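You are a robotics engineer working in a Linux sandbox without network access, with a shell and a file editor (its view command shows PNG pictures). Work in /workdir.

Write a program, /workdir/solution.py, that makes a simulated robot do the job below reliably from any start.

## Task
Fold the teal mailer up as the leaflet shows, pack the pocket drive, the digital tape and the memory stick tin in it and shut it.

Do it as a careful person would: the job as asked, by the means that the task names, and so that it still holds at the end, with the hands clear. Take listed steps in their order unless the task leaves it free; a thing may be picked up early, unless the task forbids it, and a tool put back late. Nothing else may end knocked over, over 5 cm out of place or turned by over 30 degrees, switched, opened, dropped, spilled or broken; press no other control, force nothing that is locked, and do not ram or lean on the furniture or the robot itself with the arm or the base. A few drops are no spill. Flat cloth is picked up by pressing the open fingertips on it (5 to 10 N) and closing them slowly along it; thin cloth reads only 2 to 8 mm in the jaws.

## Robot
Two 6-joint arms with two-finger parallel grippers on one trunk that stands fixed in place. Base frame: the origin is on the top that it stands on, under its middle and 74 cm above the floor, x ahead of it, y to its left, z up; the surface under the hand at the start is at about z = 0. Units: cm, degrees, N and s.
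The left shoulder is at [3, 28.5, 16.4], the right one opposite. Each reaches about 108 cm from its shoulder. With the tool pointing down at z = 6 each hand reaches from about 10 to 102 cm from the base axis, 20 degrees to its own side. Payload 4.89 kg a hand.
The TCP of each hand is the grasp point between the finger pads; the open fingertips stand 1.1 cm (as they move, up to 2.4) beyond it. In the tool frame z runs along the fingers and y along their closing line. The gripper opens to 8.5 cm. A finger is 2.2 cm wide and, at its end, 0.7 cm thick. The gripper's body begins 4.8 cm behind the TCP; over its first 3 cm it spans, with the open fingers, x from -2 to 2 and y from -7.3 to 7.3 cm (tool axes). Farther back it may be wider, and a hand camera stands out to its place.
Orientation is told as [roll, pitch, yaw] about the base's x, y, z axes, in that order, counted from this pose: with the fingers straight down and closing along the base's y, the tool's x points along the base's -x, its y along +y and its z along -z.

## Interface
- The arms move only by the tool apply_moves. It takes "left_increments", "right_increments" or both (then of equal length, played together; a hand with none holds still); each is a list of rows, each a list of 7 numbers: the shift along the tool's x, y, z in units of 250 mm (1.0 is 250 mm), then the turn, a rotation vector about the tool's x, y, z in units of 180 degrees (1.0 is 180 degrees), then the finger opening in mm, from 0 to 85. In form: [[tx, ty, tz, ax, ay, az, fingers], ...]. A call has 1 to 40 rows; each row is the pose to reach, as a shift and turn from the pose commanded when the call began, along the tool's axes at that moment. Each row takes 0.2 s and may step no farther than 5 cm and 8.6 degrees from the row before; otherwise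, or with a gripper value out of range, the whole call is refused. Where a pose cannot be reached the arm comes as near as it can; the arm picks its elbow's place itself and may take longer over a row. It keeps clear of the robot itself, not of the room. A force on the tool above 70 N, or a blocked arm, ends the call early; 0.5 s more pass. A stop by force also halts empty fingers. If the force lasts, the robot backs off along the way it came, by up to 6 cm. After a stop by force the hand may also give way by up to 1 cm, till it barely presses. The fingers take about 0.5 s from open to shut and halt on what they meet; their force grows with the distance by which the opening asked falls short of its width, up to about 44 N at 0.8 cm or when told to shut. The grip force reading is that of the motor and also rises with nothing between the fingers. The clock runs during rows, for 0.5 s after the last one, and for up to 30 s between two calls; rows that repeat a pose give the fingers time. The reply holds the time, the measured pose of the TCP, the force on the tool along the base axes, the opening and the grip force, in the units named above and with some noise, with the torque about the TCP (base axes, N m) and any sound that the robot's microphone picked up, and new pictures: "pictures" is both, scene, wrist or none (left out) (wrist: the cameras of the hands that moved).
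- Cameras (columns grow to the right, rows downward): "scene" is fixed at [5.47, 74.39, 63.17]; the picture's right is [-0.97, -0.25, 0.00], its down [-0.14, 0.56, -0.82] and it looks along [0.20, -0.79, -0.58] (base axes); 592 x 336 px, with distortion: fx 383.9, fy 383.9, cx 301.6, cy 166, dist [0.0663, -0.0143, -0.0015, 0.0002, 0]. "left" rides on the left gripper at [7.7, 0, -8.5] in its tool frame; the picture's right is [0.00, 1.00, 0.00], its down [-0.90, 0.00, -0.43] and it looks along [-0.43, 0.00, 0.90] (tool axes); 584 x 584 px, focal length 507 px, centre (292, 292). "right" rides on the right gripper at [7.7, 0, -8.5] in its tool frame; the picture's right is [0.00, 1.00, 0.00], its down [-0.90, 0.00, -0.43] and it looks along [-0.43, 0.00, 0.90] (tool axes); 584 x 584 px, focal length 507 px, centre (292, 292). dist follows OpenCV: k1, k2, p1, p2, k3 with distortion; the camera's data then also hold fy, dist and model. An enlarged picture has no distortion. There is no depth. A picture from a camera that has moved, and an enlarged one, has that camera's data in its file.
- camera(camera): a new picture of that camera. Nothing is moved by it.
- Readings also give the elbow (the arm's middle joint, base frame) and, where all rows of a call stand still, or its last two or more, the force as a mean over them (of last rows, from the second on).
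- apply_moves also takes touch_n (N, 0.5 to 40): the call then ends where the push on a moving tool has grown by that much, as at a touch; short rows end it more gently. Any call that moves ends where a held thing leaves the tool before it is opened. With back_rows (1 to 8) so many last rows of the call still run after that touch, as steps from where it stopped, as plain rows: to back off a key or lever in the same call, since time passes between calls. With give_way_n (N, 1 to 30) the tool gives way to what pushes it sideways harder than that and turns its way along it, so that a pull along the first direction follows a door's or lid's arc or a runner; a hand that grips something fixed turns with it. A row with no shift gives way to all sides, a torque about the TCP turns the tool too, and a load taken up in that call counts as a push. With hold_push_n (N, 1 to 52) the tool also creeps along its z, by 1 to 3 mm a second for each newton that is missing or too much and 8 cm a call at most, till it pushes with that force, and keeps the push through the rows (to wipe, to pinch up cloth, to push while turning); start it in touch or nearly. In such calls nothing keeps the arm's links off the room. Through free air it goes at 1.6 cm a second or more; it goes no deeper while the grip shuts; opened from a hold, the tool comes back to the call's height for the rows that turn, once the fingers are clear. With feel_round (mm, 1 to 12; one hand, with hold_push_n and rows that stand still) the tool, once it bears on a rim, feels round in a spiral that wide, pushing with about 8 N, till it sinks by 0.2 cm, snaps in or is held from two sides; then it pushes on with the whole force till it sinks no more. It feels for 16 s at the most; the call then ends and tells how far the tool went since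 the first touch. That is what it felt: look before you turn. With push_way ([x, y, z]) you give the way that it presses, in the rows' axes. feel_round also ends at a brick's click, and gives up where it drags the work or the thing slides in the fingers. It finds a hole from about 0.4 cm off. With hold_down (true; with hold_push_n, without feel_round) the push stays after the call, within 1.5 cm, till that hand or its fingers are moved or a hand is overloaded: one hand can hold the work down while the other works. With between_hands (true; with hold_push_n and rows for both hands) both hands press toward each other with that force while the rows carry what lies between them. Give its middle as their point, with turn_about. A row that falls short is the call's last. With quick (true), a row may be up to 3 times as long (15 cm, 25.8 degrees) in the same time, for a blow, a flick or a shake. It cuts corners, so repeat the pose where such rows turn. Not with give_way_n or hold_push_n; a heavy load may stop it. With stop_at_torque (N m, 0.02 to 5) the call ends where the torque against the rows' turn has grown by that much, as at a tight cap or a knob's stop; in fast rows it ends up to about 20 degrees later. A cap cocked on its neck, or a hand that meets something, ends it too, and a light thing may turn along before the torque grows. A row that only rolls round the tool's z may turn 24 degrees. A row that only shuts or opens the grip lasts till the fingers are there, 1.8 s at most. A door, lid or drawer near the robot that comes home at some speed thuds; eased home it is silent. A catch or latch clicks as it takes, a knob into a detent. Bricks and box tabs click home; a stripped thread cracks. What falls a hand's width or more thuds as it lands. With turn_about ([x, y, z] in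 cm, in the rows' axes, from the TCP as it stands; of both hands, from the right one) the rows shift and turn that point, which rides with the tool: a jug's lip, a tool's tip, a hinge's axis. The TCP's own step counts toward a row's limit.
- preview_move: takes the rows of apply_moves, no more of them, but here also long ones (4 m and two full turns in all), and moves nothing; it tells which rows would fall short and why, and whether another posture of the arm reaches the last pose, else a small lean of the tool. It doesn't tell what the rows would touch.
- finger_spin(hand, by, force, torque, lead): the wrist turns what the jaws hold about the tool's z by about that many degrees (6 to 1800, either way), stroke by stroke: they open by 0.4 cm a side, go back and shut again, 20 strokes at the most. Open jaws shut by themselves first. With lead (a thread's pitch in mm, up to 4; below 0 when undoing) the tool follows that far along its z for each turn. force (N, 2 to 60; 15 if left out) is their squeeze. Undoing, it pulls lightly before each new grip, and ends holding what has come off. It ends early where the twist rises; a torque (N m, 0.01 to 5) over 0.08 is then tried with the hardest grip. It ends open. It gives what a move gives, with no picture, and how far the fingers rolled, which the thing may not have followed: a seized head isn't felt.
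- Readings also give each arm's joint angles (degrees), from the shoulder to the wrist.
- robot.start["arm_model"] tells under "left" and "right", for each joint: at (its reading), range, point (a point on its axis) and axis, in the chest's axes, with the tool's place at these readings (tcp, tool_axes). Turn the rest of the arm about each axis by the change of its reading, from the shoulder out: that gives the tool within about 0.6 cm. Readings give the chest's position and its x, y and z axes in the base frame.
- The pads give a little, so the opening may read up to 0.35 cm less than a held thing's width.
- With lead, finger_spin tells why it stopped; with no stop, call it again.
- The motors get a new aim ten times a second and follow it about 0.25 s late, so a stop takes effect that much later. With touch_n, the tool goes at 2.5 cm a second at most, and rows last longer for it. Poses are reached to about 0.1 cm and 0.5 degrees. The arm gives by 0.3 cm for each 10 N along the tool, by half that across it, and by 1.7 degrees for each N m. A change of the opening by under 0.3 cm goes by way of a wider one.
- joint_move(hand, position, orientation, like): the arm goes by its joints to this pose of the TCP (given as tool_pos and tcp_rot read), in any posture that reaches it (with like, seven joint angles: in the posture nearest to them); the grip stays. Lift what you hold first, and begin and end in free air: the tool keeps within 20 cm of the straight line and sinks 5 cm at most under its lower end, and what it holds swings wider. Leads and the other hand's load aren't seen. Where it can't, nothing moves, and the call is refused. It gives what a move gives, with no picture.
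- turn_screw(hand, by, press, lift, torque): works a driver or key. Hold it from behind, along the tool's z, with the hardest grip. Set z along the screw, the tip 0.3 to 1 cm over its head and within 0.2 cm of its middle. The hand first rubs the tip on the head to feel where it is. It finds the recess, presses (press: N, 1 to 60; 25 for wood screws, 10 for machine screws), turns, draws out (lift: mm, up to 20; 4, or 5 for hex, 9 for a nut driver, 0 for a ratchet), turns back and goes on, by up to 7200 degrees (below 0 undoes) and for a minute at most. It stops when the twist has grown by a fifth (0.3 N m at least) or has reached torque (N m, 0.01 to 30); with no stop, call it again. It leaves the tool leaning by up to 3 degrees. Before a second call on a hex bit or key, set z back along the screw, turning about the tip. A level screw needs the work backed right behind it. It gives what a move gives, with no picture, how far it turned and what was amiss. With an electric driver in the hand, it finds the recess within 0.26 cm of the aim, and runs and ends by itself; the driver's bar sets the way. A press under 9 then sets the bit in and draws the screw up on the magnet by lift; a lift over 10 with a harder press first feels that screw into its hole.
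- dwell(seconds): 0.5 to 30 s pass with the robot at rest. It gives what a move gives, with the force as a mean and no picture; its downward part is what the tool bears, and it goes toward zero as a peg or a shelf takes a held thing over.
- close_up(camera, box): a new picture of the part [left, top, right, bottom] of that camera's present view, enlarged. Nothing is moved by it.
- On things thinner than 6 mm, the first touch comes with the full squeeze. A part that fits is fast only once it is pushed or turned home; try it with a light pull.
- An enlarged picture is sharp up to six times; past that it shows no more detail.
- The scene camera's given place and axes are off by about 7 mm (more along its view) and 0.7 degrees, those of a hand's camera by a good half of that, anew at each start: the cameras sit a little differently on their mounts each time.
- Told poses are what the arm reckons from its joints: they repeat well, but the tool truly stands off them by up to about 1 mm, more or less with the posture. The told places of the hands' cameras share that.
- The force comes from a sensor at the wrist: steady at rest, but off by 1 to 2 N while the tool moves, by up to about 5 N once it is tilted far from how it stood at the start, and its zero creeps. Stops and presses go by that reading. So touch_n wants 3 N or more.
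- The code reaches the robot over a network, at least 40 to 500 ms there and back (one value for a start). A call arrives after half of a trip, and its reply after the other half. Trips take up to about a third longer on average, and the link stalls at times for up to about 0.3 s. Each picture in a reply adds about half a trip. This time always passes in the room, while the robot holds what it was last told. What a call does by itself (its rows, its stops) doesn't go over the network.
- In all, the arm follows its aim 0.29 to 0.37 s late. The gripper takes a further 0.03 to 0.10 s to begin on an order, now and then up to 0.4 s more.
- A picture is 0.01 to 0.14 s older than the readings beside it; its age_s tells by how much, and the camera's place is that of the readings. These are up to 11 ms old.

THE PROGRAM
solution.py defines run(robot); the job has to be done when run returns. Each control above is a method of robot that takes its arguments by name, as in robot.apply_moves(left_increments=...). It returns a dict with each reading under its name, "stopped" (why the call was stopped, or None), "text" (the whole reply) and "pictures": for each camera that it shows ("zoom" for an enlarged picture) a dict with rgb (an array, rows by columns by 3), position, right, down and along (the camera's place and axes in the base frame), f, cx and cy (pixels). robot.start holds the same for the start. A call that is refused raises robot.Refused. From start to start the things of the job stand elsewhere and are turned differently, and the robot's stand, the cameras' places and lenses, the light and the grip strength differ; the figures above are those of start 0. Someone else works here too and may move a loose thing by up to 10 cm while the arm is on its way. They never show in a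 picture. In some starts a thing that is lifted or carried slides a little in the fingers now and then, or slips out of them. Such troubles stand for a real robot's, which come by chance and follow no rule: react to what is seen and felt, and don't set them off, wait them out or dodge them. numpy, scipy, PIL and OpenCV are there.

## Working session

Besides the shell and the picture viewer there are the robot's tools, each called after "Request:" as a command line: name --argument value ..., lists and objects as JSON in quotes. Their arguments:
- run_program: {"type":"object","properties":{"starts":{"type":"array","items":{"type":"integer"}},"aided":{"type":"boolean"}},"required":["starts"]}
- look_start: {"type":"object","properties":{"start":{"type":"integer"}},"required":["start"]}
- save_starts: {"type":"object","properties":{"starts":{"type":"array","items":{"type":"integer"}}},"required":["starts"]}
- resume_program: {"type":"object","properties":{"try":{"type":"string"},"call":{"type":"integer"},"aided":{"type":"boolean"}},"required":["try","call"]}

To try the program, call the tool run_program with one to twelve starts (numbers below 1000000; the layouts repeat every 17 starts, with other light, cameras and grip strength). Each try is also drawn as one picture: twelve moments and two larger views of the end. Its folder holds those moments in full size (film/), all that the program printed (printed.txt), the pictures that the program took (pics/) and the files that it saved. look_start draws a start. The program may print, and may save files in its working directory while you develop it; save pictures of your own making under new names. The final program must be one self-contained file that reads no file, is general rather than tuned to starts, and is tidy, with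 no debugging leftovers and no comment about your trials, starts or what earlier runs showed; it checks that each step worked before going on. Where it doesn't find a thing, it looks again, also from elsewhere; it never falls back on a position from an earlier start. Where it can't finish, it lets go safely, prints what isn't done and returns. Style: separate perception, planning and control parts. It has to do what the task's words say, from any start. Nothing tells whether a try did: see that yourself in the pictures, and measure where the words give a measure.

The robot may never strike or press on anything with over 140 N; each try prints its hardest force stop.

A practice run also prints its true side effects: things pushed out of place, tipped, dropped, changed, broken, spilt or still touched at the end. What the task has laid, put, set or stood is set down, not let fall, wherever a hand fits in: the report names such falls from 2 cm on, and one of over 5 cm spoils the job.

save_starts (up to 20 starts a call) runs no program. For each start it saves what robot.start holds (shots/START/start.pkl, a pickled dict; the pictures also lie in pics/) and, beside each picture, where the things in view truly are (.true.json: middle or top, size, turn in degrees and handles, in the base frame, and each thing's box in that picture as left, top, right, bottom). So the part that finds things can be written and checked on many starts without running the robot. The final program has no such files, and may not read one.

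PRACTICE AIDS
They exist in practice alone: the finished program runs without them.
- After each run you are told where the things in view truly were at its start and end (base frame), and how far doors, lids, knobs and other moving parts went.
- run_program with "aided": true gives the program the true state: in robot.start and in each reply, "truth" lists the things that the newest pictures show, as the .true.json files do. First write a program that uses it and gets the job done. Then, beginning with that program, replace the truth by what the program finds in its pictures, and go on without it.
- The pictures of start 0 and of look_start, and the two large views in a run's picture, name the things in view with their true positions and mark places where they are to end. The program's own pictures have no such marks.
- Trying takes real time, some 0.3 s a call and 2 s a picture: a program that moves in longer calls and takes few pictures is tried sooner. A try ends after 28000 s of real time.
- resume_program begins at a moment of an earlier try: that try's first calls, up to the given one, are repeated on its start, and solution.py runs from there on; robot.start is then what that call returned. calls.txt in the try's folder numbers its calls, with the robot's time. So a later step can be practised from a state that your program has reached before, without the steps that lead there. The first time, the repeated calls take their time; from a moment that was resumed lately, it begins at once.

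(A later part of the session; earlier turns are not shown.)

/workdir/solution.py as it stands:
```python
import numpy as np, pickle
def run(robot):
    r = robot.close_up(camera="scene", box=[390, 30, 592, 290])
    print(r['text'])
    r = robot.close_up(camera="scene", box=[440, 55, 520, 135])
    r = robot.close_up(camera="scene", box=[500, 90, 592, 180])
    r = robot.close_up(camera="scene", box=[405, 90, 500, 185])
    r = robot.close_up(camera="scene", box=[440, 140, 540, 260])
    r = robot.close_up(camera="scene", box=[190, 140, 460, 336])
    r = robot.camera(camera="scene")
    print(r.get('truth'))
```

```bash
cd /workdir; ls -R runs/002_start16; cat runs/002_start16/calls.txt; cat runs/002_start16/pics/001*.json
```

```text
runs/002_start16:
calls.txt
film
film.png
pics
printed.txt
solution.py

runs/002_start16/film:
00_0s.png
01_0s.png
02_0s.png
03_1s.png
04_1s.png
05_1s.png
06_1s.png
07_1s.png
08_1s.png
09_1s.png
10_1s.png
11_1s.png

runs/002_start16/pics:
000_left.json
000_left.png
000_right.json
000_right.png
000_scene.json
000_scene.png
001_zoom.json
001_zoom.png
002_zoom.json
002_zoom.png
003_zoom.json
003_zoom.png
004_zoom.json
004_zoom.png
005_zoom.json
005_zoom.png
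006_zoom.json
006_zoom.png
007_scene.json
007_scene.png
1 0.1 s close_up
2 0.2 s close_up
3 0.2 s close_up
4 0.3 s close_up
5 0.4 s close_up
6 0.5 s close_up
7 0.6 s camera
{"position": [4.92, -70.3, 66.05], "right": [0.9645, -0.2642, 0.0], "down": [-0.164, -0.5985, -0.7841], "along": [0.2072, 0.7563, -0.6206], "f": 580.0, "cx": 203.5, "cy": 174.6, "age_s": 0.105}
```

View /workdir/runs/002_start16/film.png

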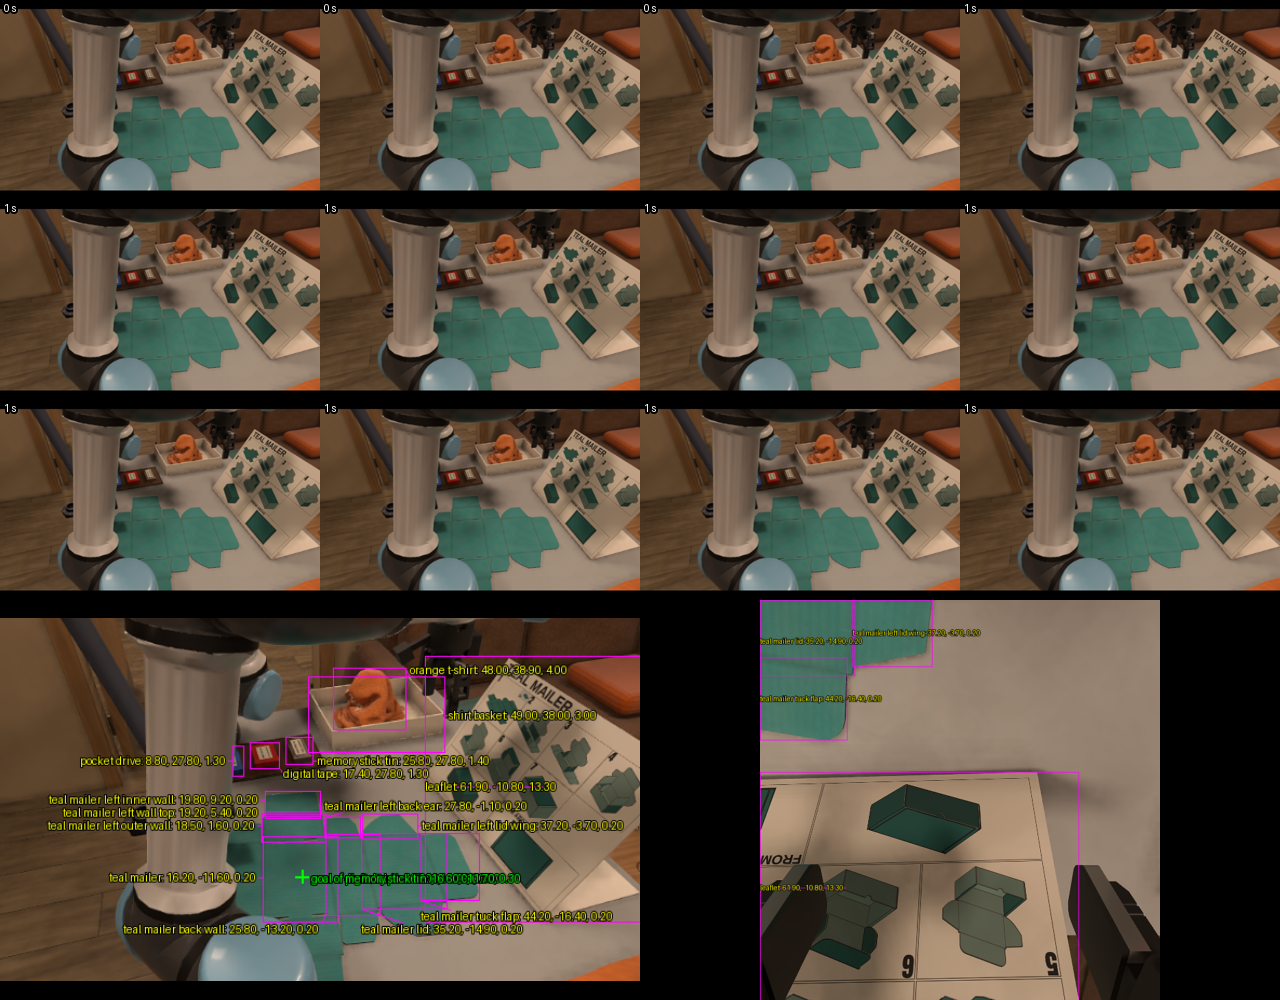

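```bash
cd /workdir; mkdir -p dev; cat > dev/lib0.py <<'EOF'
import numpy as np, pickle, json
from scipy.spatial.transform import Rotation as Rot
R0 = np.diag([-1.0, 1.0, -1.0])
def rpy(r, p, y):
    return Rot.from_euler('xyz', [r, p, y], degrees=True).as_matrix() @ R0
def to_rpy(R):
    return Rot.from_matrix(R @ R0).as_euler('xyz', degrees=True)
class Arms:
    def __init__(s, robot):
        s.robot = robot; s.last = robot.start; s.cmd = {}; s.grip = {}
        for h in ('left', 'right'):
            s.sync(h); s.grip[h] = min(85, s.last[h + '_grip_width'] * 10)
    def meas(s, h):
        return np.array(s.last[h + '_tool_pos']), rpy(*s.last[h + '_tcp_rot'])
    def sync(s, h):
        s.cmd[h] = s.meas(h)
    def line(s, h, p, R, g=None, step=4.0, turn=8.0):
        p0, Ra = s.cmd[h]; p = np.array(p, float)
        rv = Rot.from_matrix(Ra.T @ R).as_rotvec()
        n = int(max(1, np.ceil(np.linalg.norm(p - p0) / step), np.ceil(np.degrees(np.linalg.norm(rv)) / turn)))
        g = s.grip[h] if g is None else g
        return [(p0 + (p - p0) * k / n, Ra @ Rot.from_rotvec(rv * k / n).as_matrix(), g) for k in range(1, n + 1)]
    def play(s, paths, **kw):
        n = max(len(v) for v in paths.values())
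        for i in range(0, n, 40):
            args = {}
            for h, path in paths.items():
                path = path + [path[-1]] * (n - len(path))
                p0, Ra = s.cmd[h]
                args[h + '_increments'] = [[*(Ra.T @ (p - p0) / 25).tolist(), *(Rot.from_matrix(Ra.T @ R).as_rotvec() / np.pi).tolist(), float(g)] for p, R, g in path[i:i + 40]]
                s.cmd[h] = path[i:i + 40][-1][:2]; s.grip[h] = path[i:i + 40][-1][2]
            s.last = s.robot.apply_moves(**args, **kw)
            if s.last['stopped']:
                print('STOP', s.last['stopped'])
                for h in paths: s.sync(h)
                break
        return s.last
    def go(s, h, p, R, g=None, step=4.0, **kw):
        return s.play({h: s.line(h, p, R, g, step)}, **kw)
CAM = np.array([7.7, 0, -8.5])
EOF
cat dev/lib0.py > solution.py; cat >> solution.py <<'EOF'
def run(robot):
    A = Arms(robot)
    R = rpy(0, -28, 0)
    r = A.go('right', np.array([25, -10.8, 42]) - R @ CAM, R, pictures='both')
    print(r['text'])
    for b in ([0,100,300,400],[284,100,584,400],[0,220,300,520],[284,220,584,520],[140,30,440,330]):
        robot.close_up(camera='right', box=b)
    R = rpy(0, -42, 0)
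    r = A.go('right', np.array([25, -10.8, 42]) - R @ CAM, R, pictures='wrist')
    for b in ([0,100,300,400],[284,100,584,400]):
        robot.close_up(camera='right', box=b)
    R = rpy(0, 15, -10)
    r = A.go('right', np.array([28, -12, 60]) - R @ CAM, R, pictures='both')
    print(r['text'])
    pickle.dump(r, open('top.pkl', 'wb'))
    for i, c in enumerate([(16,2),(14,-26),(38,-4),(34,-26)]):
        r = A.go('right', np.array([c[0], c[1], 32]) - R @ CAM, R, pictures='both')
        print(r['text'])
        pickle.dump(r, open(f'top{i}.pkl', 'wb'))
EOF
```

```text
(no output)
```

Request:
run_program --starts '[16]' --aided true

```text
start 16: the program ran to its end; ended at 16 s after 14 calls; force stops 0; side effects: none; picture: runs/003_start16/film.png
truly, at the start (base frame, cm): teal mailer middle [16.2, -11.6, 0.2], turned -100.0 degrees; pocket drive middle [8.8, 27.8, 1.3], turned -90.0 degrees; teal mailer inside top [16.6, -11.7, 0.3], turned -100.0 degrees; digital tape middle [17.4, 27.8, 1.3], turned -90.0 degrees; memory stick tin middle [25.8, 27.8, 1.4], turned -90.0 degrees; leaflet middle [61.9, -10.8, 13.3], turned -88.0 degrees; teal mailer left lid wing middle [37.2, -3.7, 0.2], turned to 0.0 degrees (shut 90.0, open 0.0); teal mailer tuck flap middle [44.2, -16.4, 0.2], turned to -0.0 degrees (shut 90.0, open 0.0); teal mailer left back ear middle [27.8, -1.1, 0.2], turned to 0.0 degrees (shut 90.0, open 0.0); teal mailer lid middle [35.2, -14.9, 0.2], turned to -0.0 degrees (shut 90.0, open 0.0); orange t-shirt middle [48.0, 38.9, 4.0], its own corners (two of the hem, then the upper outer ends) [[47.6, 30.8, 0.7], [45.7, 38.4, 0.6], [57.8, 40.5, 0.6], [40.7, 32.8, 0.8]], the middle of its top edge [53.3, 48.1, 0.7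], 17% lying open; teal mailer back wall middle [25.8, -13.2, 0.2], turned to -0.0 degrees (shut 90.0, open 0.0); shirt basket middle [49.0, 38.0, 3.0], turned -90.0 degrees; teal mailer left wall top middle [19.2, 5.4, 0.2], turned to 0.0 degrees (shut 90.0, open 0.0); teal mailer left inner wall middle [19.8, 9.2, 0.2], turned to 0.0 degrees (shut 90.0, open 0.0); teal mailer left outer wall middle [18.5, 1.6, 0.2], turned to 0.0 degrees (shut 90.0, open 0.0)
truly, at the end (base frame, cm): teal mailer middle [16.2, -11.6, 0.2], turned -100.0 degrees; pocket drive middle [8.8, 27.8, 1.3], turned -90.0 degrees; teal mailer inside top [16.6, -11.7, 0.3], turned -100.0 degrees; digital tape middle [17.4, 27.8, 1.3], turned -90.0 degrees; memory stick tin middle [25.8, 27.8, 1.4], turned -90.0 degrees; teal mailer right lid wing middle [33.3, -26.1, 0.2], turned to 0.0 degrees (shut 90.0, open 0.0); teal mailer tuck flap middle [44.2, -16.4, 0.2], turned to -0.0 degrees (shut 90.0, open 0.0); teal mailer lid middle [35.2, -14.9, 0.2], turned to -0.0 degrees (shut 90.0, open 0.0); teal mailer right back ear middle [23.6, -25.3, 0.2], turned to 0.0 degrees (shut 90.0, open 0.0); teal mailer back wall middle [25.8, -13.2, 0.2], turned to -0.0 degrees (shut 90.0, open 0.0); leaflet middle [61.9, -10.8, 13.3], turned -88.0 degrees; teal mailer left lid wing middle [37.2, -3.7, 0.2], turned to 0.0 degrees (shut 90.0, open 0.0); teal mailer right outer wall middle [13.9, -24.8, 0.2], turned to 0.0 degrees (shut 90.0, open 0.0); orange t-shirt middle [48.0, 38.9, 4.0], its own corners (two of the hem, then the upper outer ends) [[47.6, 30.8, 0.7], [45.7, 38.4, 0.6], [57.8, 40.5, 0.6], [40.7, 32.8, 0.8]], the middle of its top edge [53.3, 48.1, 0.7], 17% lying open; teal mailer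 right wall top middle [13.3, -28.6, 0.2], turned to 0.0 degrees (shut 90.0, open 0.0); teal mailer right inner wall middle [12.6, -32.4, 0.2], turned to 0.0 degrees (shut 90.0, open 0.0)
truly, parts that move: teal mailer left lid wing turns from 90 (shut) to 0 (open) degrees: 0 at the start, 0 to 0 on the way, 0 at the end; teal mailer tuck flap turns from 90 (shut) to 0 (open) degrees: -0 at the start, -0 to -0 on the way, -0 at the end; teal mailer left back ear turns from 90 (shut) to 0 (open) degrees: 0 at the start, 0 to 0 on the way, 0 at the end; teal mailer lid turns from 90 (shut) to 0 (open) degrees: -0 at the start, -0 to -0 on the way, -0 at the end; teal mailer back wall turns from 90 (shut) to 0 (open) degrees: -0 at the start, -0 to -0 on the way, -0 at the end; teal mailer left wall top turns from 90 (shut) to 0 (open) degrees: 0 at the start, 0 to 0 on the way, 0 at the end; teal mailer left inner wall turns from 90 (shut) to 0 (open) degrees: 0 at the start, 0 to 0 on the way, 0 at the end; teal mailer left outer wall turns from 90 (shut) to 0 (open) degrees: 0 at the start, 0 to 0 on the way, 0 at the end
46.6, -2.7, 0.0, 110.9, 99.7, 77.7, 55.4]
right_elbow: [4.11, -43.0, 58.9]
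right joints allow a turn about the tool's z of: [120.0, -230.0]
chest position: [0.0, 0.01, 16.4]
chest axes: [[1.0, 0.0, 0.0], [0.0, 1.0, 0.0], [0.0, 0.0, 1.0]]
t: 11.1
left_tool_pos: [45.3, 60.71, 29.58]
left_tcp_rot: [0.0, 0.0, 0.0]
left_contact_force: [0.4, 0.3, 0.2]
left_wrist_torque: [-0.03, 0.05, -0.01]
left_grip_width: 8.51
left_grip_force: 0.0
left_joint angles: [-43.4, -10.2, 0.0, 106.7, 96.5, 90.0, -43.4]
left_elbow: [1.01, 36.29, 58.19]
right_tool_pos: [19.19, -26.86, 21.78]
right_tcp_rot: [0.4, 14.9, -9.8]
right_contact_force: [0.5, 0.3, -1.5]
right_wrist_torque: [-0.03, 0.14, 0.03]
right_grip_width: 8.51
right_grip_force: 0.1
right_joint angles: [1.5, -43.4, 0.0, 132.8, 74.8, 86.7, 11.0]
right_elbow: [-23.19, -42.08, 47.3]
right joints allow a turn about the tool's z of: [160.0, -180.0]
chest position: [0.0, 0.01, 16.4]
chest axes: [[1.0, -0.0001, 0.0], [0.0001, 1.0, 0.0], [0.0, 0.0, 1.0]]
t: 13.7
left_tool_pos: [45.3, 60.72, 29.58]
left_tcp_rot: [0.0, 0.0, 0.0]
left_contact_force: [0.0, 0.4, 0.5]
left_wrist_torque: [-0.05, 0.0, -0.02]
left_grip_width: 8.51
left_grip_force: 0.0
left_joint angles: [-43.4, -10.2, 0.0, 106.7, 96.5, 90.0, -43.4]
left_elbow: [1.01, 36.29, 58.19]
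right_tool_pos: [43.18, -4.9, 21.83]
right_tcp_rot: [-0.1, 15.0, -9.8]
right_contact_force: [-0.1, 0.2, -1.2]
right_wrist_torque: [-0.03, 0.02, 0.02]
right_grip_width: 8.51
right_grip_force: 0.1
right_joint angles: [26.0, 10.0, 0.0, 96.2, 93.9, 81.3, 34.9]
right_elbow: [12.29, -38.12, 58.29]
right joints allow a turn about the tool's z of: [140.0, -210.0]
chest position: [0.0, 0.01, 16.4]
chest axes: [[1.0, 0.0001, 0.0], [-0.0001, 1.0, 0.0], [0.0, 0.0, 1.0]]
t: 15.6
left_tool_pos: [45.31, 60.69, 29.58]
left_tcp_rot: [0.0, 0.0, 0.0]
left_contact_force: [-0.1, 0.1, 0.3]
left_wrist_torque: [0.0, -0.03, -0.02]
left_grip_width: 8.51
left_grip_force: 0.0
left_joint angles: [-43.4, -10.2, 0.0, 106.7, 96.5, 90.0, -43.4]
left_elbow: [1.01, 36.29, 58.19]
right_tool_pos: [39.17, -26.89, 21.76]
right_tcp_rot: [0.4, 14.9, -9.8]
right_contact_force: [0.6, 0.6, -0.6]
right_wrist_torque: [-0.1, 0.13, 0.02]
right_grip_width: 8.51
right_grip_force: 0.1
right_joint angles: [0.7, -10.9, 0.0, 116.3, 90.9, 87.0, 10.2]
right_elbow: [-2.0, -41.42, 58.11]
right joints allow a turn about the tool's z of: [160.0, -180.0]
chest position: [0.0, 0.01, 16.4]
chest axes: [[1.0, -0.0001, 0.0], [0.0001, 1.0, 0.0], [0.0, 0.0, 1.0]]
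```

```bash
cd /workdir; ls runs/003_start16/pics | grep png | tr '\n' ' '; cat > dev/mont.py <<'EOF'
#!/usr/bin/env python3
"""mont.py out cols width [r]file...  (prefix r: rotate by 180)"""
import sys, cv2, numpy as np, os
out, cols, w = sys.argv[1], int(sys.argv[2]), int(sys.argv[3])
ims=[]
for f in sys.argv[4:]:
    rot = f.startswith('r:')
    if rot: f=f[2:]
    im=cv2.imread(f)
    if rot: im=im[::-1,::-1].copy()
    im=cv2.resize(im,(w,int(im.shape[0]*w/im.shape[1])),interpolation=cv2.INTER_AREA if w<im.shape[1] else cv2.INTER_CUBIC)
    cv2.putText(im,os.path.basename(f)[:-4],(4,16),0,0.5,(0,255,255),1)
    ims.append(im)
rows=[]
for i in range(0,len(ims),cols):
    r=ims[i:i+cols]; h=max(x.shape[0] for x in r)
    r=[np.pad(x,((0,h-x.shape[0]),(0,0),(0,0))) for x in r]+[np.zeros((h,w,3),np.uint8)]*(cols-len(r))
    rows.append(np.hstack(r))
cv2.imwrite(out,np.vstack(rows))
EOF
chmod +x dev/mont.py; P=runs/003_start16/pics; dev/mont.py tmp/m.png 3 580 r:$P/001_right.png r:$P/002_zoom.png r:$P/003_zoom.png r:$P/004_zoom.png r:$P/005_zoom.png r:$P/006_zoom.png
```

```text
000_left.png 000_right.png 000_scene.png 001_right.png 001_scene.png 002_zoom.png 003_zoom.png 004_zoom.png 005_zoom.png 006_zoom.png 007_right.png 008_zoom.png 009_zoom.png 010_right.png 010_scene.png 011_right.png 011_scene.png 012_right.png 012_scene.png 013_right.png 013_scene.png 014_right.png 014_scene.png 
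```

View /workdir/tmp/m.png

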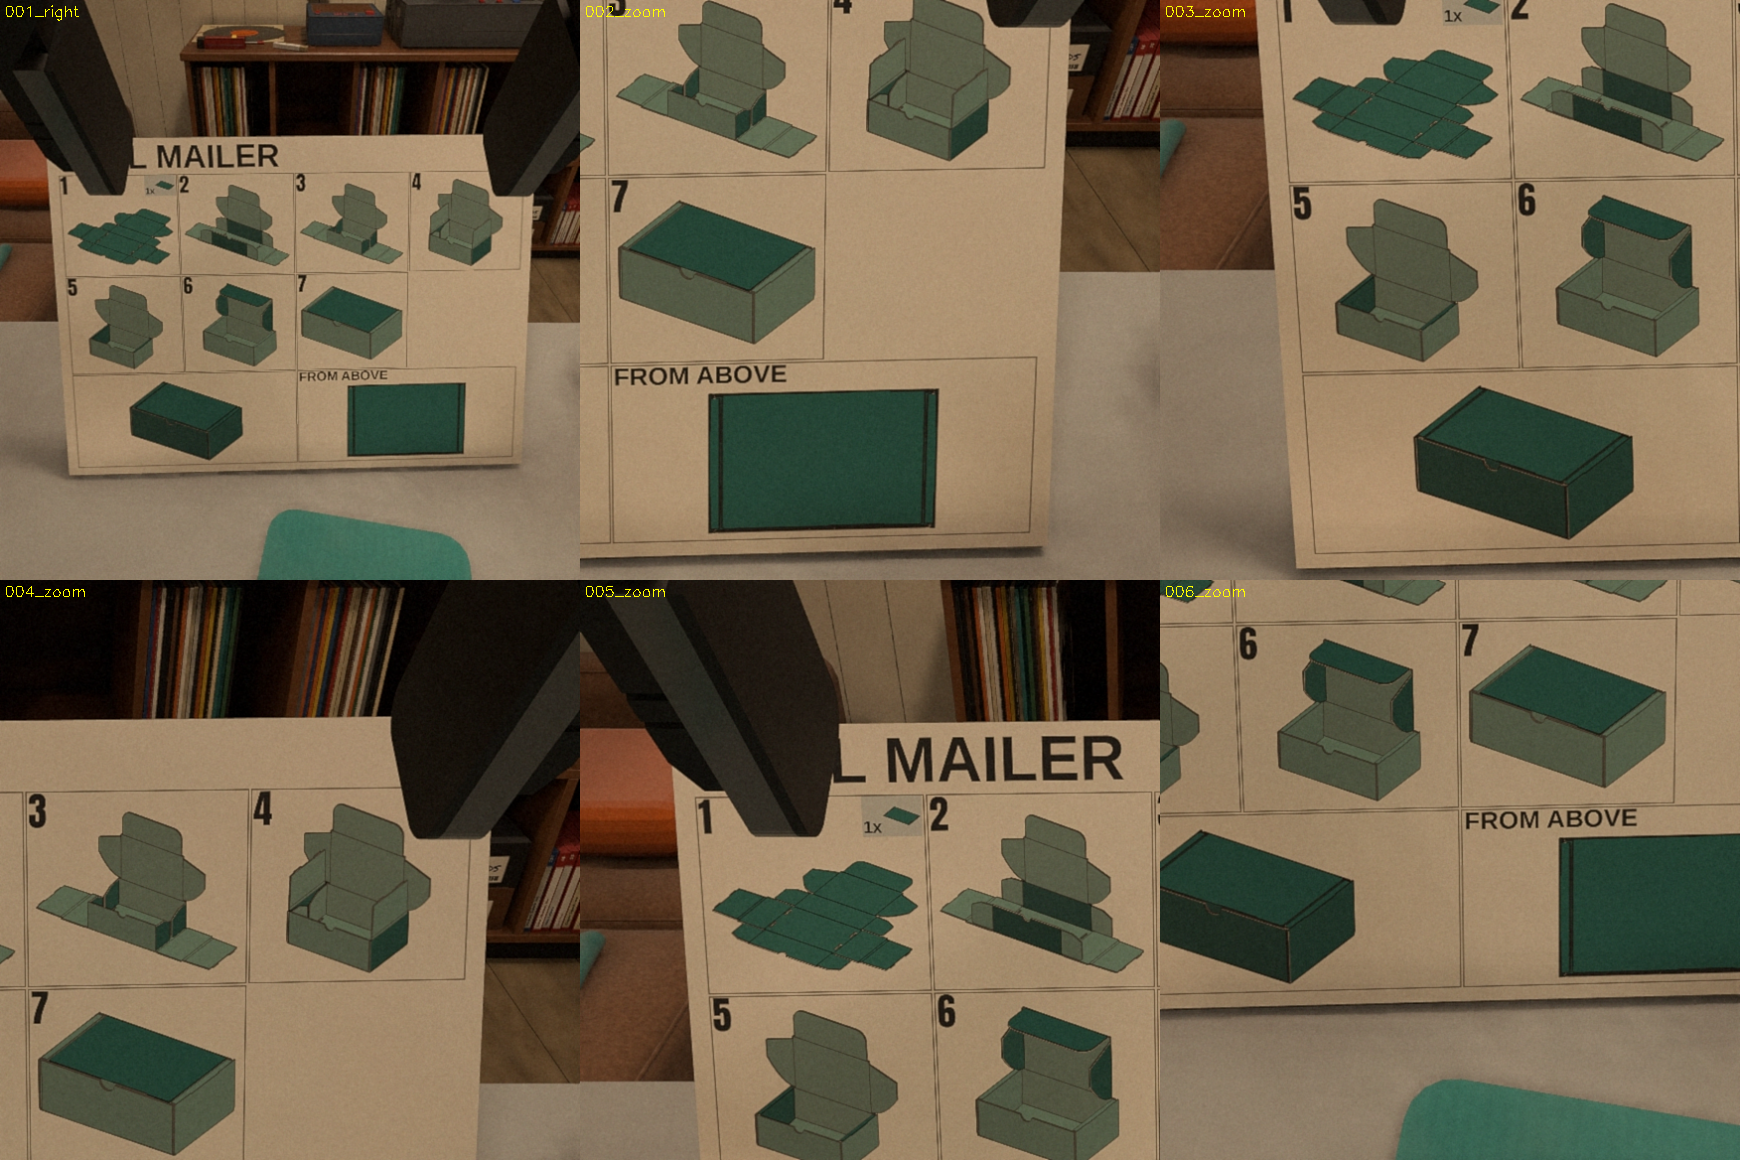

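```bash
cd /workdir; cat > dev/ortho.py <<'EOF'
import pickle, numpy as np, cv2, sys
def proj(pic, P):
    d = P - np.array(pic['position'])
    z = d @ np.array(pic['along'])
    return np.stack([pic['cx'] + pic['f'] * (d @ np.array(pic['right'])) / z, pic['cy'] + pic['f'] * (d @ np.array(pic['down'])) / z], -1)
def ortho(pic, c, yaw, u0, u1, v0, v1, s, z=0.3):
    a = np.radians(yaw); ex = np.array([np.cos(a), np.sin(a), 0]); ey = np.array([-np.sin(a), np.cos(a), 0])
    U, V = np.meshgrid(np.arange(u0, u1, 1 / s), np.arange(v1, v0, -1 / s))
    P = np.array([c[0], c[1], z]) + U[..., None] * ex + V[..., None] * ey
    m = proj(pic, P).astype(np.float32) - 0.5
    return cv2.remap(pic['rgb'][:, :, ::-1].copy(), m[..., 0], m[..., 1], cv2.INTER_CUBIC)
if __name__ == '__main__':
    r = pickle.load(open('runs/003_start16/top.pkl', 'rb'))
    c = (16.2, -11.6); yaw = -100
    a = np.radians(yaw); M = np.array([[np.cos(a), np.sin(a), 0], [-np.sin(a), np.cos(a), 0], [0, 0, 1]])
    for t in r['truth']:
        if 'moves' in t:
            f = lambda p: np.round(M @ (np.array(p) - [*c, 0]), 2)
            print(t['name'], 'c', f(t['centre']), 'piv', f(t['pivot']), 'ax', np.round(M @ t['axis'], 2), [f(h) for h in t.get('handles', [])])
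    im = ortho(r['pictures']['right'], c, yaw, -30, 30, -22, 36, 18)
    for u in range(-30, 31, 5):
        cv2.line(im, ((u + 30) * 18, 0), ((u + 30) * 18, 12), (0, 255, 255)); cv2.putText(im, str(u), ((u + 30) * 18, 25), 0, 0.4, (0, 255, 255))
    for v in range(-20, 36, 5):
        cv2.line(im, (0, (36 - v) * 18), (12, (36 - v) * 18), (0, 255, 255)); cv2.putText(im, str(v), (14, (36 - v) * 18), 0, 0.4, (0, 255, 255))
    cv2.imwrite('tmp/o.png', im)
EOF
python3 dev/ortho.py; P=runs/003_start16/pics; dev/mont.py tmp/m.png 2 640 r:$P/013_right.png r:$P/014_right.png r:$P/011_right.png r:$P/012_right.png
```

```text
(no output)
```

View /workdir/tmp/o.png

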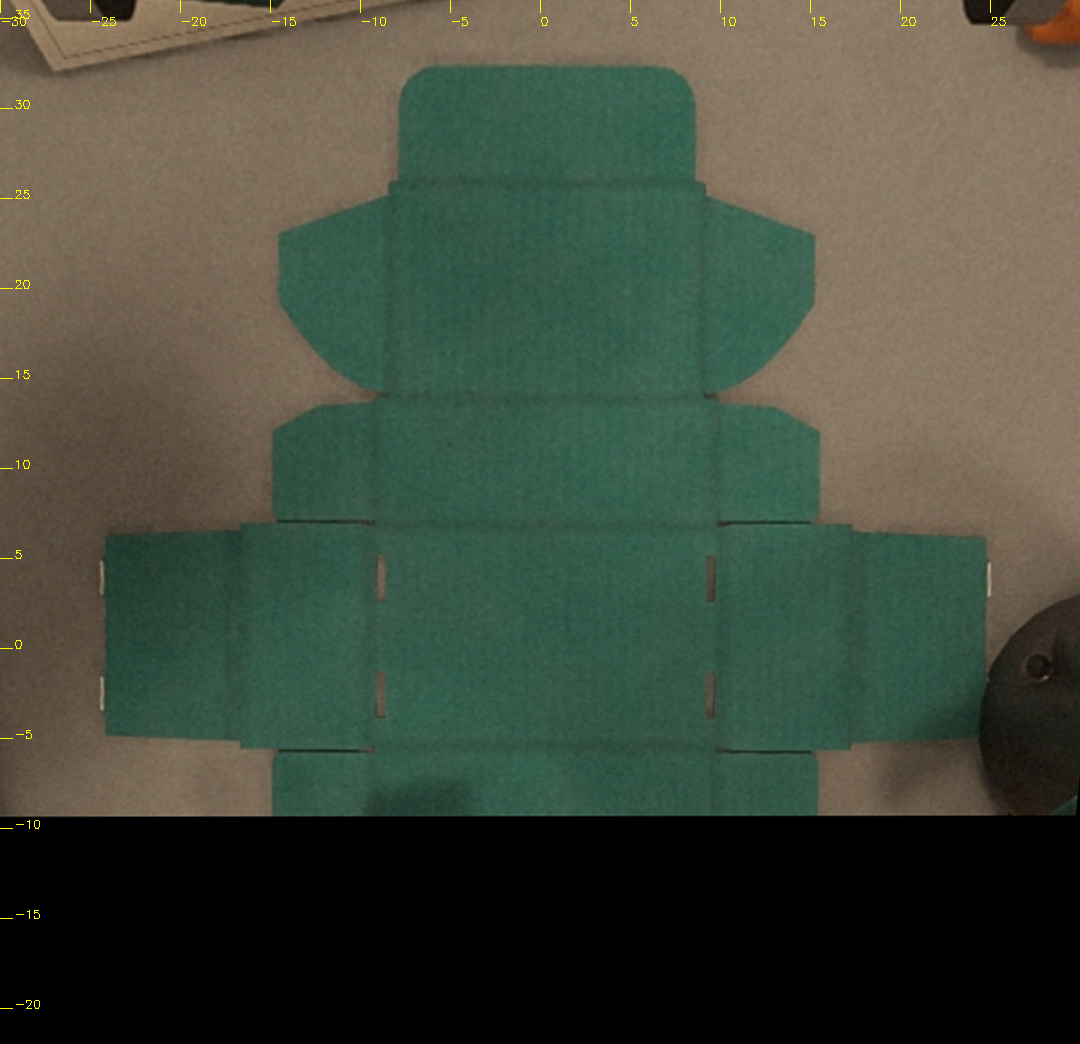

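View /workdir/tmp/m.png

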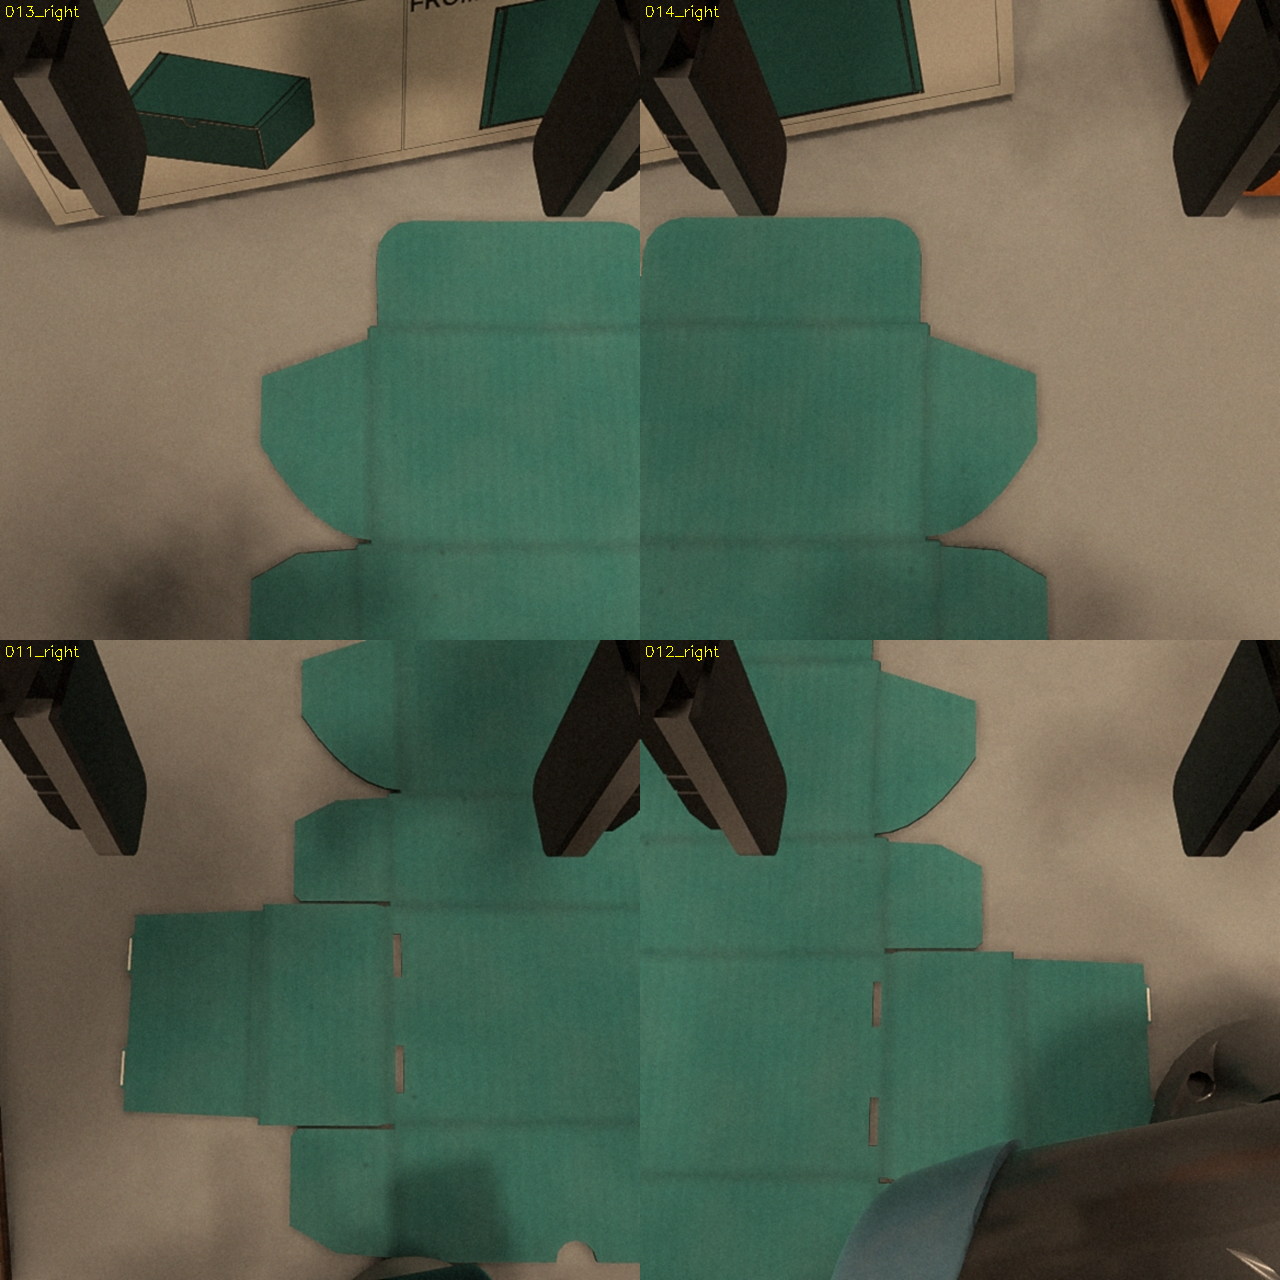

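```bash
cd /workdir; python3 -c "
import pickle, numpy as np, json, collections
for f in ['top','top0','top1','top2']:
    r = pickle.load(open(f'runs/003_start16/{f}.pkl', 'rb'))
    print([t['name'] for t in r['truth']])
print(list(r.keys()))
acc=collections.defaultdict(list)
def add(T):
    m=[t for t in T if t['name']=='teal mailer']
    if not m: return
    m=m[0]; a=np.radians(m['yaw']); M = np.array([[np.cos(a), np.sin(a), 0], [-np.sin(a), np.cos(a), 0], [0, 0, 1]])
    c=m['centre'][:2]
    for t in T:
        if 'moves' in t:
            f = lambda p: M @ (np.array(p) - [*c, 0])
            acc[t['name']].append([*f(t['centre'])[:2],*f(t['pivot']),*f(t.get('handles',[t['centre']])[0])[:2]])
for i in range(17):
    T={}
    for c in ['scene','left','right']:
        for t in json.load(open(f'shots/{i}/pics/000_{c}.true.json'))['things']: T[t['name']]=t
    add(list(T.values()))
for k in sorted(acc): print(k,len(acc[k]),np.round(np.mean(acc[k],0),2))
"
P=runs/003_start16/pics; python3 - <<'EOF'
import pickle, cv2, numpy as np
ims=[]
for i,b in [(12,(170,150,370,330)),(13,(230,70,380,205)),(8,(260,100,410,235)),(15,(90,110,240,245))]:
    d=pickle.load(open(f'/workdir/shots/{i}/start.pkl','rb'))
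    im=d['pictures']['scene']['rgb'][b[1]:b[3],b[0]:b[2],::-1]
    ims.append(cv2.resize(im,(450,405),interpolation=cv2.INTER_CUBIC))
cv2.imwrite('/workdir/tmp/m.png',np.hstack(ims))
EOF
```

```text
['teal mailer', 'pocket drive', 'teal mailer inside', 'digital tape', 'memory stick tin', 'orange t-shirt', 'shirt basket']
['teal mailer', 'pocket drive', 'teal mailer inside', 'digital tape', 'memory stick tin', 'teal mailer left outer wall', 'teal mailer left wall top', 'teal mailer left back ear', 'teal mailer left inner wall', 'teal mailer left front ear', 'teal mailer back wall', 'teal mailer left lid wing', 'teal mailer front wall', 'teal mailer lid', 'orange t-shirt', 'teal mailer right back ear']
['teal mailer', 'teal mailer inside', 'teal mailer right back ear', 'teal mailer right outer wall', 'teal mailer right wall top', 'teal mailer right inner wall', 'teal mailer right lid wing', 'teal mailer back wall', 'teal mailer right front ear', 'teal mailer lid', 'teal mailer front wall', 'orange t-shirt', 'teal mailer left back ear', 'teal mailer tuck flap', 'teal mailer left outer wall', 'shirt basket']
['teal mailer', 'pocket drive', 'teal mailer inside', 'digital tape', 'memory stick tin', 'teal mailer left lid wing', 'leaflet', 'teal mailer tuck flap', 'teal mailer lid', 'teal mailer left back ear', 'teal mailer back wall', 'teal mailer right lid wing', 'teal mailer left outer wall', 'orange t-shirt', 'teal mailer left wall top', 'teal mailer left inner wall']
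['stopped', 'text', 't', 'left_tool_pos', 'left_tcp_rot', 'left_contact_force', 'left_wrist_torque', 'left_grip_width', 'left_grip_force', 'left_joint angles', 'left_elbow', 'right_tool_pos', 'right_tcp_rot', 'right_contact_force', 'right_wrist_torque', 'right_grip_width', 'right_grip_force', 'right_joint angles', 'right_elbow', "right joints allow a turn about the tool's z of", 'chest position', 'chest axes', 'truth', 'pictures']
teal mailer back wall 13 [-0.02  9.73 -0.04  6.14  0.2  -0.02  9.73]
teal mailer front wall 4 [ 0.01 -9.7   0.   -6.16  0.2   0.01 -9.7 ]
teal mailer left back ear 15 [-12.27   9.58  -9.51   9.78   0.2  -14.45   9.18]
teal mailer left front ear 4 [-12.25  -9.59  -9.49  -9.78   0.2  -14.45  -9.2 ]
teal mailer left inner wall 8 [-2.112e+01  2.000e-02 -1.763e+01  3.000e-02  2.000e-01 -2.385e+01
  4.000e-02]
teal mailer left lid wing 13 [-11.37  19.27  -8.7   19.09   0.2  -14.12  20.48]
teal mailer left outer wall 11 [-1.342e+01  2.000e-02 -9.830e+00  1.000e-02  2.000e-01 -1.342e+01
  2.000e-02]
teal mailer left wall top 8 [-17.29   0.04 -16.94   0.03   0.2  -17.29   0.04]
teal mailer lid 13 [-2.000e-02  1.925e+01 -1.000e-02  1.325e+01  2.000e-01 -2.000e-02
  1.925e+01]
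teal mailer right back ear 7 [12.26  9.57  9.47  9.79  0.2  14.43  9.18]
teal mailer right front ear 1 [12.3  -9.57  9.58 -9.76  0.2  14.53 -9.2 ]
teal mailer right inner wall 1 [ 2.111e+01  0.000e+00  1.764e+01 -1.000e-02  2.000e-01  2.385e+01
  1.000e-02]
teal mailer right lid wing 9 [11.33 19.28  8.64 19.09  0.2  14.06 20.49]
teal mailer right outer wall 3 [13.41  0.03  9.85  0.03  0.2  13.41  0.03]
teal mailer right wall top 1 [ 1.728e+01 -1.000e-02  1.692e+01 -2.000e-02  2.000e-01  1.728e+01
 -1.000e-02]
teal mailer tuck flap 13 [-2.000e-02  2.841e+01 -1.000e-02  2.522e+01  2.000e-01 -1.000e-02
  3.084e+01]
```

View /workdir/tmp/m.png

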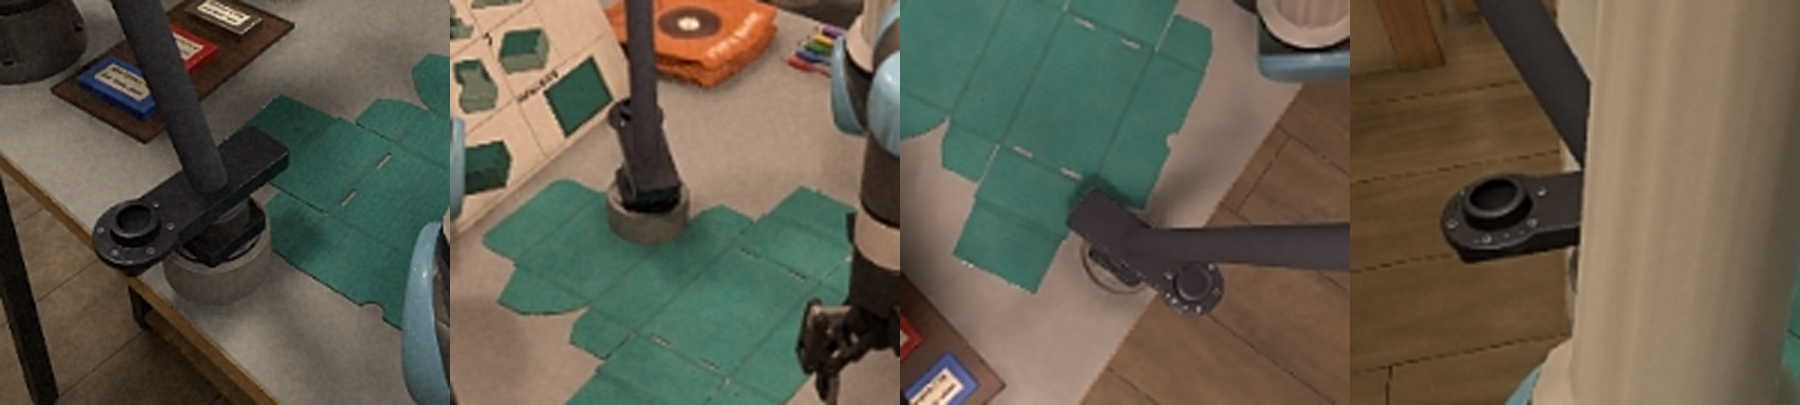

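```bash
cd /workdir
cat > dev/lib1.py <<'EOF'
LOG = open('log.txt', 'w')
def log(*a):
    print(*a, file=LOG); LOG.flush()
SH = {'front wall':'F','back wall':'B','lid':'L','tuck flap':'T','left front ear':'lfe','right front ear':'rfe','left back ear':'lbe','right back ear':'rbe','left outer wall':'lo','right outer wall':'ro','left wall top':'lt','right wall top':'rt','left inner wall':'li','right inner wall':'ri','left lid wing':'lw','right lid wing':'rw'}
def tr(r):
    T = {t['name']: t for t in r.get('truth') or []}
    s = ''
    if 'teal mailer' in T:
        m = T['teal mailer']; s += f"M{m['centre']} y{m['yaw']} t{m['tilt']} "
    return s + ' '.join(f"{v}={T['teal mailer '+k]['now']:.0f}" for k, v in SH.items() if 'teal mailer ' + k in T)
class Frame:
    def __init__(s, x, y, yaw):
        s.c = np.array([x, y, 0.0]); s.yaw = yaw; s.M = Rot.from_euler('z', yaw, degrees=True).as_matrix()
    def p(s, u, v, z): return s.c + s.M @ np.array([u, v, z], float)
    def inv(s, p): return s.M.T @ (np.array(p) - s.c)
def true_frame(r):
    m = [t for t in r['truth'] if t['name'] == 'teal mailer'][0]
    return Frame(m['centre'][0], m['centre'][1], m['yaw'])
def axes(z, x):
    z = np.array(z, float); z /= np.linalg.norm(z); x = np.array(x, float); x = x - z * (x @ z); x /= np.linalg.norm(x)
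    return np.stack([x, np.cross(z, x), z], 1)
def rep(A, tag, F=None, hands=('left', 'right')):
    r = A.last; s = f"{tag} t={r['t']} "
    for h in hands:
        p = np.array(r[h + '_tool_pos']); f = np.array(r[h + '_contact_force'])
        if F: p = F.inv(p); f = F.M.T @ f
        s += f"{h[0]}:{np.round(p, 2).tolist()} f{np.round(f, 1).tolist()} g{r[h + '_grip_width']} "
    extra = [l for l in r['text'].split('\n') if not l.startswith(('t:', 'left_', 'right_', 'chest', 'left joints', 'right joints'))]
    log(s, '|', tr(r), *extra)
def zoom(A, P, half=60):
    pic = A.robot.start['pictures'].get('scene') or A.robot.camera(camera='scene')['pictures']['scene']
    d = np.array(P) - np.array(pic['position']); z = d @ np.array(pic['along'])
    x = pic['cx'] + pic['f'] * (d @ np.array(pic['right'])) / z; y = pic['cy'] + pic['f'] * (d @ np.array(pic['down'])) / z
    r = A.robot.close_up(camera='scene', box=[max(0, int(x - half * 1.4)), max(0, int(y - half)), min(592, int(x + half * 1.4)), min(336, int(y + half))])
    log('   zoom', tr(r))
    return r
EOF
cat dev/lib0.py dev/lib1.py > solution.py; cat >> solution.py <<'EOF'
def run(robot):
    A = Arms(robot); F = true_frame(robot.start)
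    # drag with right hand, fingers along v, camera toward -u
    R = F.M @ axes([0,0,-1], [-1,0,0])
    A.go('left', [40, 35, 25], A.cmd['left'][1])
    A.go('right', F.p(-3,0,12), R, 70); rep(A, 'above', F)
    A.go('right', F.p(-3,0,3), R); rep(A, 'near', F)
    A.go('right', F.p(-3,0,0.5), R, step=0.3, touch_n=4); rep(A, 'touch', F)
    A.play({'right': [(*A.cmd['right'], 70)]*6}, hold_push_n=8); rep(A, 'push', F)
    A.sync('right'); z = A.cmd['right'][0][2]
    G = Frame(33, 13, 120)
    A.go('right', G.p(-3,0,z), G.M @ axes([0,0,-1], [-1,0,0]), step=1.0, hold_push_n=8); rep(A, 'dragged', G)
    r = zoom(A, G.p(0,0,0)); F = true_frame(r)
    A.sync('right')
    A.play({'right': [(*A.cmd['right'], 70)]*5}, hold_push_n=15, hold_down=True); rep(A, 'hold', F)
    # left: closed fingers, lean 30 deg outward from the front wall's edge
    R = F.M @ axes([0,0.5,-0.866], [0,-1,0])
    tip = lambda u,v,z: F.p(u,v,z) - R @ np.array([-1.1,0,2.4])
    A.go('left', tip(5,-16,10), R, 0); rep(A, 'L above', F)
    A.go('left', tip(5,-16,2.5), R, 0); rep(A, 'L near', F)
    A.go('left', tip(5,-16,0), R, step=0.3, touch_n=4); rep(A, 'L touch', F)
    log('corner', F.inv(A.meas('left')[0] + R @ np.array([-1.1,0,2.4])))
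    zoom(A, F.p(0,-8,3), 35)
    R = F.M @ axes([0,0,-1], [1,0,0])
    A.go('left', F.p(5,-16,5), R, 0); rep(A, 'L vert', F)
    A.go('left', F.p(5,-16,1.5), R, step=0.3, touch_n=4); rep(A, 'L touch', F)
    z = A.meas('left')[0][2] + 0.1
    A.go('left', F.p(5,-16,z), R); rep(A, 'L up', F)
    A.go('left', F.p(5,-13,z), R, step=0.2, touch_n=3); rep(A, 'L edge', F)
    zoom(A, F.p(0,-8,3), 35)
    v = F.inv(A.meas('left')[0])[1]
    for a in (5, 10, 20, 30, 45):
        t = np.radians(a)
        A.go('left', F.p(5, v + 0.05 + 7.1*(1-np.cos(t)), z + 7.1*np.sin(t)*0.9), R, step=0.3); rep(A, f'a{a}', F)
    zoom(A, F.p(0,-8,3), 35)
    robot.camera(camera='left'); robot.camera(camera='right')
EOF
```

```text
(no output)
```

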